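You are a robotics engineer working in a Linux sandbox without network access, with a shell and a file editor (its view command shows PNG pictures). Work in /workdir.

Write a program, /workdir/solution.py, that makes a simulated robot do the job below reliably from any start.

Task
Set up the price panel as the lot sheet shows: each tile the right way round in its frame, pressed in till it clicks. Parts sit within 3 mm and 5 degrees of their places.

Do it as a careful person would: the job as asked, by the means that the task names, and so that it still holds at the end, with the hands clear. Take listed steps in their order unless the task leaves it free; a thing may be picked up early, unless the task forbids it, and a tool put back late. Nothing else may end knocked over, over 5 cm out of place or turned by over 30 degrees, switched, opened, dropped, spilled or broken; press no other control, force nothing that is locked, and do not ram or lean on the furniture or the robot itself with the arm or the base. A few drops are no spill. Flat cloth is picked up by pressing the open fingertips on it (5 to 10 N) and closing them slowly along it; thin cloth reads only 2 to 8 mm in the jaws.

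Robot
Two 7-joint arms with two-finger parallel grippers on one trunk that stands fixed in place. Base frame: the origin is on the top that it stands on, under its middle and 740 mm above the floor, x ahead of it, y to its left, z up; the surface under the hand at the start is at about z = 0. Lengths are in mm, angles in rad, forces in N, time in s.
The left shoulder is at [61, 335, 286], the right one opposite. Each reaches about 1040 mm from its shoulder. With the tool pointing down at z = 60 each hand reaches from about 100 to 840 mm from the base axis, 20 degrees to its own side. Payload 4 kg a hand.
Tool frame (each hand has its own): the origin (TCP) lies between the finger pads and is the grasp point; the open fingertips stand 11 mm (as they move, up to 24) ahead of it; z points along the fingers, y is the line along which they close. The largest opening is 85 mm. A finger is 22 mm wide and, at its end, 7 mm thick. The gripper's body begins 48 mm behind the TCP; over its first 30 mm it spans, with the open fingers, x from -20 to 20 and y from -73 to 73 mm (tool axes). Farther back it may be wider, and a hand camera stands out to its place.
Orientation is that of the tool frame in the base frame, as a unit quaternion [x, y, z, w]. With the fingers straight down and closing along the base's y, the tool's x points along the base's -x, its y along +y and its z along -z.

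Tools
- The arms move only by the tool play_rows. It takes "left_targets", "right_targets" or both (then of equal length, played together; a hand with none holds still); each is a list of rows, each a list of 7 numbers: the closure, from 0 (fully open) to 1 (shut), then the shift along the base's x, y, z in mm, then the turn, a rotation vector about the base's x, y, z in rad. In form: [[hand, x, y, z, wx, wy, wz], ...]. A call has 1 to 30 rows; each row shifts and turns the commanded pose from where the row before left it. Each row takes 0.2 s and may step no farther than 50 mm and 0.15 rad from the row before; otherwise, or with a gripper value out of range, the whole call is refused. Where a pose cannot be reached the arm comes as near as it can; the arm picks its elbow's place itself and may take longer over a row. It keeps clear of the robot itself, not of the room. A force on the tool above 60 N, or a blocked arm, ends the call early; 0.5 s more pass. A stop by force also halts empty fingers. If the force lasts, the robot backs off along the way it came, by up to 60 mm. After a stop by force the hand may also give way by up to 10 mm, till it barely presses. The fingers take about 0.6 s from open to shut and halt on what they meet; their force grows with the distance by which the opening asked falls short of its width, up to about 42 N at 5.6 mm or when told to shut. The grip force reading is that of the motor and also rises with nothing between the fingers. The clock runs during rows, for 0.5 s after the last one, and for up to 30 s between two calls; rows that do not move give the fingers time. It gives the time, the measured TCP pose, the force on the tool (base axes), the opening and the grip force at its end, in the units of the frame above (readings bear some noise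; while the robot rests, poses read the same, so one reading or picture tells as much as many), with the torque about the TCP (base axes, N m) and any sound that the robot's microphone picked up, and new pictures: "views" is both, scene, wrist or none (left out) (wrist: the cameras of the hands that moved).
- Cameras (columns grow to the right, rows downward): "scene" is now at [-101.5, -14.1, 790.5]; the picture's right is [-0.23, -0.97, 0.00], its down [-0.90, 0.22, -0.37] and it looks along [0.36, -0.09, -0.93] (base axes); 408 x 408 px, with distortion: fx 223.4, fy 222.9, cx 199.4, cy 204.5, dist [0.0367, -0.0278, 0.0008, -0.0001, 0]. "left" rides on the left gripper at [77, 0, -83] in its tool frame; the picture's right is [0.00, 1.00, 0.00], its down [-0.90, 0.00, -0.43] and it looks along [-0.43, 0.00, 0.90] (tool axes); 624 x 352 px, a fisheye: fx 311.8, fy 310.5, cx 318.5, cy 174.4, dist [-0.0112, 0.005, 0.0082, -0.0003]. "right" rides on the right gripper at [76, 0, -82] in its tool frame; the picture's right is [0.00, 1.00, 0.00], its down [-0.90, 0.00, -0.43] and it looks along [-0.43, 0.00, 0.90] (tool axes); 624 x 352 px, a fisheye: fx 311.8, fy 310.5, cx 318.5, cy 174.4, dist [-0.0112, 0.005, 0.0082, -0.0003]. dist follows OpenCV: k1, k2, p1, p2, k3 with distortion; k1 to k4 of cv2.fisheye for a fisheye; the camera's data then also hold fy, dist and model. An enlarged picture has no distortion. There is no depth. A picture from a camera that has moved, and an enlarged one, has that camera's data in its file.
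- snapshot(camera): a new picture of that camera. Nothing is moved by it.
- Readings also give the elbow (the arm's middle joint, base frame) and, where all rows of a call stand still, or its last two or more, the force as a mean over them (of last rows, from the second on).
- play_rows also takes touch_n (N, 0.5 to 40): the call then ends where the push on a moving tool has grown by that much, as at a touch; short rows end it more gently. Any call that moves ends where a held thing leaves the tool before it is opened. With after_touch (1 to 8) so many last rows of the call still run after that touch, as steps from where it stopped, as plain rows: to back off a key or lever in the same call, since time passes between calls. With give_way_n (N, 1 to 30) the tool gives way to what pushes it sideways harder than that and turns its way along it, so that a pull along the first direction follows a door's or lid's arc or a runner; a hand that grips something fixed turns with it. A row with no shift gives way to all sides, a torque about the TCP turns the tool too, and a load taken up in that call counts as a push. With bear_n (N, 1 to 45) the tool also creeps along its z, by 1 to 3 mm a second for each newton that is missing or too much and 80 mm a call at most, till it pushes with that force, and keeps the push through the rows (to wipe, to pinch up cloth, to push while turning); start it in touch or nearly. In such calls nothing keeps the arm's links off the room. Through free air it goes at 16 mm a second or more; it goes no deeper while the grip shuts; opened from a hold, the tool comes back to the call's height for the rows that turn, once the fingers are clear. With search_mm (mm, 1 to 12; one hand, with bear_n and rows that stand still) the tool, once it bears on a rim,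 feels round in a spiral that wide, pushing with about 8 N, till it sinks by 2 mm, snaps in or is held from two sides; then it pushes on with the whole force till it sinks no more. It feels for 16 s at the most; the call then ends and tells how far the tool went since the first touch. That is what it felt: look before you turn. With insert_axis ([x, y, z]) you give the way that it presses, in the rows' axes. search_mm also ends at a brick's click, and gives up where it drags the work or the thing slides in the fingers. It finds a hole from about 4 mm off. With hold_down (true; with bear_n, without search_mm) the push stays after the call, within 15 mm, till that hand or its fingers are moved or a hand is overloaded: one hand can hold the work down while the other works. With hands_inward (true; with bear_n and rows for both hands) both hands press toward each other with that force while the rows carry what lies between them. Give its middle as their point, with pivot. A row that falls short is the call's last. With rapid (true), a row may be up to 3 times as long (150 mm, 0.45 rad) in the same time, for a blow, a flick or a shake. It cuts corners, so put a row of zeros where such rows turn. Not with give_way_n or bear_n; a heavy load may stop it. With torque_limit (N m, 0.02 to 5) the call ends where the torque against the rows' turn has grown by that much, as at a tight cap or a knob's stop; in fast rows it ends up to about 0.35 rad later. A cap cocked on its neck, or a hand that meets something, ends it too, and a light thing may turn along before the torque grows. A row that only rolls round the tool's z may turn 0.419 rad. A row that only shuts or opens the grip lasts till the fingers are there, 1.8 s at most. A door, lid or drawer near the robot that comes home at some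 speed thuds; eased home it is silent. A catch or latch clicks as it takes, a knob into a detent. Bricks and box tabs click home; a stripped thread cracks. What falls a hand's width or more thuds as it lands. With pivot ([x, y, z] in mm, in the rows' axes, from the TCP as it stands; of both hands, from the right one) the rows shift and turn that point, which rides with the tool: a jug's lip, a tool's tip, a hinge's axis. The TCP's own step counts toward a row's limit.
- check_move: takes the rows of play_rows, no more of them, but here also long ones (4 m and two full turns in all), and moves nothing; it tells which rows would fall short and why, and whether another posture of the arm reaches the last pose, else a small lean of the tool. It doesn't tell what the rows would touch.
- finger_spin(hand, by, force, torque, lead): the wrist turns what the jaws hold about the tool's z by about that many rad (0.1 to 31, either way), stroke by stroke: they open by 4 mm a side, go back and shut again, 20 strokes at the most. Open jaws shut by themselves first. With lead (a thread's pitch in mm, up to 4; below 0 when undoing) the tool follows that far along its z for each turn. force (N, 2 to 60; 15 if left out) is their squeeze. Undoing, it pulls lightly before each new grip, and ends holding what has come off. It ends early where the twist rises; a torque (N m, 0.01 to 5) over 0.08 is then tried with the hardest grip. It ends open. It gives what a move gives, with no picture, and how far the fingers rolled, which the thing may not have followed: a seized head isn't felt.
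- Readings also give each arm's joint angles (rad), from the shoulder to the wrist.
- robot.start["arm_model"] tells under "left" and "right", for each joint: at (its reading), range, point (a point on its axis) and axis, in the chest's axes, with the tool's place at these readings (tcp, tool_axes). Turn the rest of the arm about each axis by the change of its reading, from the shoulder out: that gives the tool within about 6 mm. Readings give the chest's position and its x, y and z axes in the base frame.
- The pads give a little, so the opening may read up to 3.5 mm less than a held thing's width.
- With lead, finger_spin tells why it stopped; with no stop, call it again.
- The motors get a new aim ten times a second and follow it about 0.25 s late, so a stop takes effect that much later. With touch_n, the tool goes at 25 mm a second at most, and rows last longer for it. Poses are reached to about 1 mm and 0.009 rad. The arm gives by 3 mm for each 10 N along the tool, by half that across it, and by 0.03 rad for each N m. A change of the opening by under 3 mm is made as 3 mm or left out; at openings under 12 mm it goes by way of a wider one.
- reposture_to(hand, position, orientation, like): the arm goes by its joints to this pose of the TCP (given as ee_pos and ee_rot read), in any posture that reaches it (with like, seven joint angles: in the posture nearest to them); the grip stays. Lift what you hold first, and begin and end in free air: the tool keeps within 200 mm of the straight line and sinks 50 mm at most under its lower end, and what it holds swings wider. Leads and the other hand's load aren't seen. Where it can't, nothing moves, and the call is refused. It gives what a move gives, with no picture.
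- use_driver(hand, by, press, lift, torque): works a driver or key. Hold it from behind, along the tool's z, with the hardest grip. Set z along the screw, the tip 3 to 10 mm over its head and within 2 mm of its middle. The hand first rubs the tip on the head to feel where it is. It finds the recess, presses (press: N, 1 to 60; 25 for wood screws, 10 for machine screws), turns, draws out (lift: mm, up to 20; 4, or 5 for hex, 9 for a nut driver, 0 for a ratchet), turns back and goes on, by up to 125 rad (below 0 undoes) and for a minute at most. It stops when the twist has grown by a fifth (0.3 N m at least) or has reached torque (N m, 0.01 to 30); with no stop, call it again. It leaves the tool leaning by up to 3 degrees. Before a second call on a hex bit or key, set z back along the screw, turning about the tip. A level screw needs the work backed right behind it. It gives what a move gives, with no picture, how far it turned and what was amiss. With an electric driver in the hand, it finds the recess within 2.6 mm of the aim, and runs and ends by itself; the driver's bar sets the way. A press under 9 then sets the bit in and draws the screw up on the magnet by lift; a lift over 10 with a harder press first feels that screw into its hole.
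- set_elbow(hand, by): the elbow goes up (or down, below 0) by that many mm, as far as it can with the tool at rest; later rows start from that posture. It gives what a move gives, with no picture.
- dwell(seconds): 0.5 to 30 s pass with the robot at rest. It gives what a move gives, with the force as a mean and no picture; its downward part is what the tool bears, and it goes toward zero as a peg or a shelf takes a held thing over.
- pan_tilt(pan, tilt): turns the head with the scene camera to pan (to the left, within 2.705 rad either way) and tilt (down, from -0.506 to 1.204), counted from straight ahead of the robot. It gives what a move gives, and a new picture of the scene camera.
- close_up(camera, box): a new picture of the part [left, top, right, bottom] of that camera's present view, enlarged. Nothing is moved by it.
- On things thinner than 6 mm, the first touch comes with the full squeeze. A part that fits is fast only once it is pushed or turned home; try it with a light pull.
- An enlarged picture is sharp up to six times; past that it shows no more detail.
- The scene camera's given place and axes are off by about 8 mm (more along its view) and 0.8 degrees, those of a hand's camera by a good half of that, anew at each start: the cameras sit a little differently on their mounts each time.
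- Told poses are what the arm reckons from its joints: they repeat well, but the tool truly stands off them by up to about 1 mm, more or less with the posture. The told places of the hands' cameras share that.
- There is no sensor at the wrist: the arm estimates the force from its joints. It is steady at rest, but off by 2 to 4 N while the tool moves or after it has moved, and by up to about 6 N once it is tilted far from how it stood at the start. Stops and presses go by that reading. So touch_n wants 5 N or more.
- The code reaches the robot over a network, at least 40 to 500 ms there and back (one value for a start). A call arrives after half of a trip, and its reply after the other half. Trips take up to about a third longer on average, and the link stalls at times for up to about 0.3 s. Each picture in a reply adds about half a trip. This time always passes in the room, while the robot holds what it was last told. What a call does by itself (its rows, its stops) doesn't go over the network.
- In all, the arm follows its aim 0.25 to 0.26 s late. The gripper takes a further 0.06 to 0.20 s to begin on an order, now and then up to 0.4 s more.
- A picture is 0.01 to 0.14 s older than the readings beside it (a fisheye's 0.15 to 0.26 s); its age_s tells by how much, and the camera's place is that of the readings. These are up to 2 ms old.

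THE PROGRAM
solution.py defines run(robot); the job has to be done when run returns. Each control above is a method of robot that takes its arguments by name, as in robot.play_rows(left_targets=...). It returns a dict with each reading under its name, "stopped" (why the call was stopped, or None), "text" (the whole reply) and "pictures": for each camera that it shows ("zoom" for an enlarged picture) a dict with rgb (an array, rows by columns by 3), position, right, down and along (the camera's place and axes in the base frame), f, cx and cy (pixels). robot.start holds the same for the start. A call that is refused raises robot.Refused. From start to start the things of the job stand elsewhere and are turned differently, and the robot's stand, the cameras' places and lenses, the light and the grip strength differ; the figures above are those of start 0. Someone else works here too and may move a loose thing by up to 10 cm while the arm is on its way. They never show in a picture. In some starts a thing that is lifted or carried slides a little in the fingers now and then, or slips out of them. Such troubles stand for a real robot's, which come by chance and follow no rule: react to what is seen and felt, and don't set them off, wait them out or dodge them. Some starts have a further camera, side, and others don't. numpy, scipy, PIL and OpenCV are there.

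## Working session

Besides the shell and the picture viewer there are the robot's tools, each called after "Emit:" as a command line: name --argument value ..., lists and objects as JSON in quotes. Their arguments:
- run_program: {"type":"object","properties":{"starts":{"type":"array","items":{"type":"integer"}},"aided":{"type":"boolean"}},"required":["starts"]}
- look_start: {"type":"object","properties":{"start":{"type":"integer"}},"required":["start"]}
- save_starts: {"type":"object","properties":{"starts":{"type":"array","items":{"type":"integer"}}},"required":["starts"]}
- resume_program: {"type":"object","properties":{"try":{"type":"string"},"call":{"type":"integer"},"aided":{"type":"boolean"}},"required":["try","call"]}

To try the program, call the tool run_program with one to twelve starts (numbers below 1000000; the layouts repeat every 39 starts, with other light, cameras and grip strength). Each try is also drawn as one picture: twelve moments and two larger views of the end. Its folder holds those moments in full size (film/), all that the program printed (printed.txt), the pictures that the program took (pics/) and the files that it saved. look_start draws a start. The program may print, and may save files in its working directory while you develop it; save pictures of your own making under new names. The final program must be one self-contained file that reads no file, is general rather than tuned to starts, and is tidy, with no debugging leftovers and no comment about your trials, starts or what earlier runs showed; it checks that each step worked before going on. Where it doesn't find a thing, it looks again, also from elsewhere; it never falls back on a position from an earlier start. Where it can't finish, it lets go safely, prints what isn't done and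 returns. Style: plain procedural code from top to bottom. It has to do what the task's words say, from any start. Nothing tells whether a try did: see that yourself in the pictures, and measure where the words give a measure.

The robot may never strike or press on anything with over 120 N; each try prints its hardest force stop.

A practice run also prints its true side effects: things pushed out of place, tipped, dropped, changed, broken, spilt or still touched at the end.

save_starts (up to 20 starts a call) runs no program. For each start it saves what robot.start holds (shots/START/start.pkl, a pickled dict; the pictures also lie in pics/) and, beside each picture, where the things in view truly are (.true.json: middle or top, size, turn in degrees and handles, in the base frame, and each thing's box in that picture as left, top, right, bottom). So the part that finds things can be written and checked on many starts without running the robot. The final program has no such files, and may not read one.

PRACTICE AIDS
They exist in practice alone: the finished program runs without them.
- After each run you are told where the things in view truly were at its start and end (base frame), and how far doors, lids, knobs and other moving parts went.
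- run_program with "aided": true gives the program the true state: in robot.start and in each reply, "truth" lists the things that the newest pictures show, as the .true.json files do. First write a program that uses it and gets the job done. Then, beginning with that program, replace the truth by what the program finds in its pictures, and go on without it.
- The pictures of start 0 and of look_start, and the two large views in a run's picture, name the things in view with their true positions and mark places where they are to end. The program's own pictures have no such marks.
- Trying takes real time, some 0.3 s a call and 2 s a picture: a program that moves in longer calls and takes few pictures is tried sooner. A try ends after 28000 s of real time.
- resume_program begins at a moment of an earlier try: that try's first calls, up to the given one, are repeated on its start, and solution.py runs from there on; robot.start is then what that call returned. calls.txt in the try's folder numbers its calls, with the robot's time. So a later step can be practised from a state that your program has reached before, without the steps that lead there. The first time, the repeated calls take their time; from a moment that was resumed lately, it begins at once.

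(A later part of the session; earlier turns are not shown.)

```bash
cd /workdir; cat dev/base.py dev/off.py dev/mkprints.py dev/mkfaces.py; ls shots/0 shots/0/pics; cat shots/0/pics/000_scene.true.json | head -60; python -c "
import pickle
d=pickle.load(open('shots/3/start.pkl','rb'))
print(d.keys()); print({k:v for k,v in d['pictures']['left'].items() if k!='rgb'})
print(d['arm_model']['left'])
"
```

```text
import numpy as np, cv2, pickle, time
from scipy.spatial.transform import Rotation as Rot
DOWN = np.diag([-1.0, 1.0, -1.0])
def rz(a): return Rot.from_rotvec([0,0,a]).as_matrix()
def pose(r,h): return np.array(r[h+'_ee_pos'],float), Rot.from_quat(r[h+'_ee_rot']).as_matrix()
class S: pass
def init(robot):
    S.robot=robot; S.r=robot.start
    S.cmd={h:pose(S.r,h) for h in('left','right')}
    S.grip={'left':0,'right':0}
    S.shots=[]
def goto(h,p,R,grip=None,step=45,turn=0.14,**kw):
    p0,R0=S.cmd[h]
    if grip is not None: S.grip[h]=grip
    d=np.array(p,float)-p0; w=Rot.from_matrix(R@R0.T).as_rotvec()
    n=max(1,int(np.ceil(max(np.linalg.norm(d)/step,np.linalg.norm(w)/turn))))
    rows=[[S.grip[h],*(d/n),*(w/n)] for _ in range(n)]
    rows=[[float(v) for v in r] for r in rows]
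    for i in range(0,n,30):
        S.r=S.robot.play_rows(**{h+'_targets':rows[i:i+30]},**kw)
    S.cmd[h]=(np.array(p,float),R)
    return S.r
def keep(r,tag):
    S.shots.append((tag,r)); pickle.dump(S.shots,open('shots.pkl','wb'))
import numpy as np, cv2, pickle
from scipy.spatial.transform import Rotation as Rot
from scipy.optimize import least_squares
from scipy import ndimage as ndi
np.set_printoptions(precision=2,suppress=True,linewidth=170)
def rz(a): return Rot.from_rotvec([0,0,a]).as_matrix()
def axes(p):
    return Rot.from_matrix(np.array([p['right'],p['down'],p['along']]).T).as_matrix()
def proj(p,X,cal=np.zeros(6)):
    A=axes(p); o=p['position']+A@cal[:3]; A=A@Rot.from_rotvec(cal[3:]).as_matrix()
    v=(X-o)@A; x,y,z=v[...,0],v[...,1],v[...,2]
    if p.get('model')!='fisheye': return np.stack([p['cx']+p['f']*x/z,p['cy']+p['f']*y/z],-1)
    r=np.hypot(x,y)+1e-9; th=np.arctan2(r,z); k=p['dist']
    d=th*(1+k[0]*th**2+k[1]*th**4+k[2]*th**6+k[3]*th**8)
    return np.stack([p['cx']+p['f']*d*x/r,p['cy']+p['fy']*d*y/r],-1)
def samp(img,uv):
    uv=uv.astype(np.float32); return cv2.remap(img,uv[...,0],uv[...,1],cv2.INTER_CUBIC)
def grid(w,h,s,z=0):
    xs=(np.arange(round(w*s))+.5)/s-w/2; ys=h/2-(np.arange(round(h*s))+.5)/s
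    X,Y=np.meshgrid(xs,ys); return np.stack([X,Y,X*0+z],-1)
def place(P,pose): return P@rz(pose[2]).T+[pose[0],pose[1],0]
import sys; sys.path.insert(0,'dev')
from off import *
import base64, os
F=pickle.load(open('dev/faces8.pkl','rb'))
names={'hake tile':'MERLUZA','sea bass tile':'LUBINA','grade tile':'EXTRA','northern zone tile':'FAO 27','central zone tile':'FAO 34','wild caught tile':'SALVAJE','line caught tile':'ANZUELO','fresh tile':'FRESCO','number one tile':'1','number two tile':'2','number three tile':'3','number five tile':'5','number seven tile':'7','number nine tile':'9','unit tile':'EUR/kg'}
if 'number five tile' not in F:
    S=np.load('dev/sheet8.npy')[...,:2].mean(2); g=S[(118+76-23)*8:(118+76+23)*8,(125+32-15)*8:(125+32+15)*8]
    a=np.clip((g-np.median(g[20:40,20:-20]))/(28-np.median(g[20:40,20:-20])),0,1); a[:20]=a[-20:]=0; a[:,:20]=a[:,-20:]=0; F['number five tile']=a
M=np.load('dev/panel8.npy')[...,:2].mean(2); P=np.zeros_like(M)
for x,y,w,h in [(0,104,62,11),(-29,68,22,7),(88,68,20,7),(-58.5,21,22,7),(58.5,21,22,7),(-58.5,-21,32,7),(58.5,-21,22,7),(-32,-95,5,9)]:
    sl=np.s_[int((118-y-h)*8):int((118-y+h)*8),int((125+x-w)*8):int((125+x+w)*8)]
    g=M[sl]; b=np.percentile(g,20); P[sl]=np.clip((g-b)/(np.percentile(g,98)-b),0,1)
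F['panel']=P; names['panel']='panel'
out=['# The print on each kind of tile and on the panel: one-bit PNG masks of the whole face.','PRINTS = {']
ims=[]
for k,n in names.items():
    a=F[k].astype(np.float32); m=(cv2.resize(a,(a.shape[1]*3//8,a.shape[0]*3//8),interpolation=cv2.INTER_AREA)>.5).astype(np.uint8)*255
    b=base64.b64encode(cv2.imencode('.png',m,[cv2.IMWRITE_PNG_BILEVEL,1,cv2.IMWRITE_PNG_COMPRESSION,9,cv2.IMWRITE_PNG_STRATEGY,0])[1]).decode()
    out.append(f'    "{n}": (')
    out+= [f'        "{b[i:i+88]}"' for i in range(0,len(b),88)]
    out[-1]+='),'
out.append('}')
open('dev/parts/90_prints.py','w').write('\n'.join(out)+'\n'); print(len(out),'lines')
import sys; sys.path.insert(0,'dev')
from off import *
import json
def face(p,t):
    w,h=t['size'][:2]; pose=[*t['centre'][:2],np.radians(t['yaw'])]
    img=p['rgb'].astype(np.float32)
    s=8; m=12
    o=samp(img,proj(p,place(grid(w+2*m,h+2*m,s,11),pose)))
    # find the rectangle
    bg=np.median(np.concatenate([o[:8].reshape(-1,3),o[-8:].reshape(-1,3)]),0)
    n=t['name']; gr=o.mean(2)
    d=(o[...,0]-o[...,2]>70) if 'number' in n else (o[...,1]-o[...,0]>35) if 'grade' in n else (gr<48) if any(k in n for k in('hake','bass','unit')) else gr>185
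    d=ndi.binary_fill_holes(ndi.binary_closing(d,iterations=3)); lab,n=ndi.label(ndi.binary_opening(d,iterations=3)); d=lab==lab[lab.shape[0]//2,lab.shape[1]//2]
    r=cv2.minAreaRect(np.argwhere(d)[:,::-1].astype(np.float32)); q=cv2.boxPoints(r)
    c=q.mean(0); q=np.array([q[np.argmax((q-c)@v)] for v in([-1/w,-1/h],[1/w,-1/h],[1/w,1/h],[-1/w,1/h])])
    for it in range(3):
        L=[]
        for i in range(4):
            a,b=q[i],q[(i+1)%4]; e=(b-a)/np.linalg.norm(b-a); n=np.array([e[1],-e[0]])
            B=a+np.linspace(.1,.9,60)[:,None]*(b-a); off=np.arange(-8,8.01,.25)
            pr=samp(o,B[:,None]+off[None,:,None]*n)
            g=ndi.gaussian_filter1d(np.linalg.norm(np.gradient(ndi.gaussian_filter1d(pr,3,0),axis=1),axis=2),3,1)
            k=np.argmax(g,1); P=B+off[k][:,None]*n
            vx,vy,x0,y0=cv2.fitLine(P.astype(np.float32),cv2.DIST_HUBER,0,.01,.01)[:,0]
            L.append(np.array([vy,-vx,vx*y0-vy*x0]))
        q=np.array([np.cross(L[i-1],L[i]) for i in range(4)]); q=q[:,:2]/q[:,2:]
    dims=[np.linalg.norm(q[i]-q[(i+1)%4])/s for i in range(4)]
    H=cv2.getPerspectiveTransform(q.astype(np.float32),np.float32([[0,0],[w*s,0],[w*s,h*s],[0,h*s]])-.5)
    f=cv2.warpPerspective(o,H,(int(w*s),int(h*s)),flags=cv2.INTER_CUBIC)
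    g=f[...,:2].mean(2) if 'grade' not in t['name'] else f[...,0]
    inner=g[8:-8,8:-8]; base=np.median(np.r_[g[8:14,8:-8].ravel(),g[-14:-8,8:-8].ravel()])
    far=np.abs(inner-base); ink=np.median(inner[far>0.7*np.percentile(far,99)])
    a=np.clip((g-base)/(ink-base),0,1); a[:8]=a[-8:]=0; a[:,:8]=a[:,-8:]=0
    ys,xs=np.nonzero(a>.5)
    print(t['name'],np.round(dims,2),'ink box',np.round([(xs.min())/s-w/2,(xs.max()+1)/s-w/2,h/2-ys.min()/s,h/2-(ys.max()+1)/s],2),'rgb',np.median(f[8:14,8:-8].reshape(-1,3),0),ink)
    return a
if __name__=='__main__':
    T={t['name']:t for t in json.load(open('shots/0/pics/000_scene.true.json'))['things']}
    T['central zone tile']=dict(centre=[175,260,6],yaw=-93,size=[105,24,11],name='central zone tile')
    F={}
    for tag,r in pickle.load(open('runs/005_start0/shots.pkl','rb')):
        if tag[0]=='z' and tag[2:] in T and 'tile' in tag: F[tag[2:]]=face(r['pictures']['zoom'],T[tag[2:]])
    pickle.dump(F,open('dev/faces8.pkl','wb'))
shots/0:
pics
start.pkl

shots/0/pics:
000_left.json
000_left.png
000_left.true.json
000_right.json
000_right.png
000_right.true.json
000_scene.json
000_scene.png
000_scene.true.json
{"time_s": 0.0, "things": [{"name": "price panel", "centre": [297.0, -178.0, 6.0], "size": [250.0, 236.0, 11.0], "yaw": -87.0, "tilt": 0, "foot_top_z": [0.0, 11.0], "box": [182, 147, 261, 214]}, {"name": "hake tile", "centre": [245.0, 72.0, 6.0], "size": [164.0, 34.0, 11.0], "yaw": -84.0, "tilt": 0, "foot_top_z": [0.0, 11.0], "box": [138, 194, 183, 215]}, {"name": "grade tile", "centre": [477.0, -464.0, 6.0], "size": [46.0, 34.0, 11.0], "yaw": -127.0, "tilt": 0, "foot_top_z": [0.0, 11.0], "box": [266, 122, 280, 133]}, {"name": "northern zone tile", "centre": [298.0, 349.0, 6.0], "size": [105.0, 24.0, 11.0], "yaw": -154.0, "tilt":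 0, "foot_top_z": [0.0, 11.0], "box": [76, 197, 96, 221]}, {"name": "wild caught tile", "centre": [413.0, 23.0, 6.0], "size": [105.0, 24.0, 11.0], "yaw": 1.0, "tilt": 0, "foot_top_z": [0.0, 11.0], "box": [160, 152, 171, 177]}, {"name": "line caught tile", "centre": [430.0, 120.0, 6.0], "size": [105.0, 24.0, 11.0], "yaw": -142.0, "tilt": 0, "foot_top_z": [0.0, 11.0], "box": [129, 157, 152, 175]}, {"name": "fresh tile", "centre": [321.0, 113.0, 6.0], "size": [105.0, 24.0, 11.0], "yaw": -80.0, "tilt": 0, "foot_top_z": [0.0, 11.0], "box": [132, 181, 160, 197]}, {"name": "number one tile", "centre": [287.0, -438.0, 6.0], "size": [30.0, 46.0, 11.0], "yaw": -112.0, "tilt": 0, "foot_top_z": [0.0, 11.0], "box": [279, 160, 288, 172]}, {"name": "number two tile", "centre": [134.0, -575.0, 6.0], "size": [30.0, 46.0, 11.0], "yaw": 58.0, "tilt": 0, "foot_top_z": [0.0, 11.0]}, {"name": "number nine tile", "centre": [223.0, -361.0, 6.0], "size": [30.0, 46.0, 11.0], "yaw": 33.0, "tilt": 0, "foot_top_z": [0.0, 11.0], "box": [264, 177, 278, 190]}, {"name": "number five tile", "centre": [42.0, -220.0, 6.0], "size": [30.0, 46.0, 11.0], "yaw": -21.0, "tilt": 0, "foot_top_z": [0.0, 11.0], "box": [244, 231, 258, 241]}, {"name": "unit tile", "centre": [386.0, -385.0, 6.0], "size": [54.0, 46.0, 11.0], "yaw": -77.0, "tilt": 0, "foot_top_z": [0.0, 11.0], "box": [253, 141, 271, 156]}, {"name": "lot sheet", "centre": [621.0, -25.0, 133.0], "size": [420.0, 193.0, 265.0], "yaw": -92.0, "tilt": 0, "foot_top_z": [0.0, 265.0], "box": [105, 47, 218, 150]}, {"name": "sea bass tile", "centre": [175.0, 90.0, 6.0], "size": [164.0, 34.0, 11.0], "yaw": -90.0, "tilt": 0, "foot_top_z": [0.0, 11.0], "box": [135, 213, 182, 232]}, {"name": "number three tile", "centre": [265.0, -520.0, 6.0], "size": [30.0, 46.0, 11.0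], "yaw": -91.0, "tilt": 0, "foot_top_z": [0.0, 11.0], "box": [299, 160, 312, 171]}, {"name": "number seven tile", "centre": [180.0, -440.0, 6.0], "size": [30.0, 46.0, 11.0], "yaw": -88.0, "tilt": 0, "foot_top_z": [0.0, 11.0]}]}dict_keys(['stopped', 'text', 't', 'left_ee_pos', 'left_ee_rot', 'left_ft_force', 'left_ft_torque', 'left_finger_gap', 'left_grip_force', 'left_joint angles', 'left_elbow', 'right_ee_pos', 'right_ee_rot', 'right_ft_force', 'right_ft_torque', 'right_finger_gap', 'right_grip_force', 'right_joint angles', 'right_elbow', 'chest position', 'chest axes', 'pictures', 'arm_model'])
{'position': array([410.7, 239.3, 329.9]), 'right': array([ 0.0016,  1.    , -0.0013]), 'down': array([ 9.030e-01, -9.000e-04,  4.295e-01]), 'along': array([ 0.4295, -0.0018, -0.903 ]), 'f': 311.8, 'cx': 318.5, 'cy': 174.4, 'fy': 310.5, 'dist': array([-0.0112,  0.005 ,  0.0082, -0.0003]), 'model': 'fisheye', 'age_s': 0.233}
{'at': [-0.20019, 0.42377, -0.58556, 1.60274, 0.24749, 1.18944, 2.70439], 'range': [[-3.05433, 3.05433], [-2.19911, 2.19911], [-3.05433, 3.05433], [0.03491, 2.53073], [-3.05433, 3.05433], [-2.04204, 2.04204], [-3.05433, 3.05433]], 'point': [[60.0, 330.0, -128.3], [58.9, 335.3, 0.0], [142.5, 358.7, 191.8], [225.1, 370.1, 385.0], [398.4, 282.4, 309.0], [487.4, 240.6, 269.6], [487.4, 240.4, 102.1]], 'axis': [[0.0, 0.0, -1.0], [-0.1989, 0.98, 0.0], [0.403, 0.0818, 0.9115], [0.3278, 0.917, -0.2273], [0.8411, -0.3928, -0.3718], [0.4233, 0.906, 0.0002], [0.0006, 0.0, -1.0]], 'slides': [False, False, False, False, False, False, False], 'tcp': [487.5, 240.4, -39.9], 'tool_axes': [[-1.0, -0.0002, -0.0006], [-0.0002, 1.0, 0.0], [0.0006, 0.0, -1.0]]}
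```

```bash
cd /workdir; cat > dev/truth.py <<'EOF'
import json,glob,pickle,numpy as np
N={'hake tile':'MERLUZA','sea bass tile':'LUBINA','grade tile':'EXTRA','northern zone tile':'FAO 27','central zone tile':'FAO 34','wild caught tile':'SALVAJE','line caught tile':'ANZUELO','fresh tile':'FRESCO','number one tile':'1','number two tile':'2','number three tile':'3','number five tile':'5','number seven tile':'7','number nine tile':'9','unit tile':'EUR/kg'}
def truth(s):
    T={}
    for f in glob.glob(f'/workdir/shots/{s}/pics/*.true.json'):
        for t in json.load(open(f))['things']: T[N.get(t['name'],t['name'])]=t
    return T
def start(s): return pickle.load(open(f'/workdir/shots/{s}/start.pkl','rb'))
EOF
cat > dev/maps.py <<'EOF'
import sys; sys.path.insert(0,'dev')
from truth import *
import cv2
def draw(s,sc=0.3):
    T=truth(s); d=start(s)
    W,H=int(1500*sc),int(1400*sc)
    im=np.full((H,W,3),200,np.uint8)
    def P(x,y): return (int((600-y)*sc),int((1100-x)*sc))
    for n,t in T.items():
        c=t.get('centre'); 
        if c is None: continue
        a=np.radians(t['yaw']); R=np.array([[np.cos(a),-np.sin(a)],[np.sin(a),np.cos(a)]])
        w,h=t['size'][:2]; pts=np.array([P(*(R@[i*w/2,j*h/2]+c[:2])) for i,j in((-1,-1),(1,-1),(1,1),(-1,1))])
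        col=(160,60,0) if 'panel' in n else (255,255,255) if 'sheet' in n else (0,0,255) if n in('LUBINA','FAO 34','3','7') else (0,0,0) if t['size'][0]>100 else (0,140,0)
        cv2.fillPoly(im,[pts],col)
        if 'panel' in n: cv2.line(im,tuple(pts[2]),tuple(pts[3]),(0,255,255),2)
    for y in(335,-335):
        cv2.circle(im,P(61,y),int(48*sc),(0,0,0),1); cv2.circle(im,P(61,y),int(243*sc),(120,120,120),1); cv2.circle(im,P(61,y),int(733*sc),(120,120,120),1)
    cv2.circle(im,P(0,0),int(50*sc),(0,0,0),1)
    for h in('left','right'): cv2.drawMarker(im,P(*d[h+'_ee_pos'][:2]),(255,0,255),0,8)
    cv2.putText(im,f'{s} ({len(T)})',(3,15),0,.55,(0,0,0),2)
    cv2.rectangle(im,(0,0),(W-1,H-1),(0,0,0),1)
    return im
ims=[draw(s) for s in range(40)]
for k in range(2):
    cv2.imwrite(f'/tmp/maps{k}.png',np.vstack([np.hstack(ims[k*20+r*5:k*20+r*5+5]) for r in range(4)]))
EOF
python dev/maps.py
```

```text
(no output)
```

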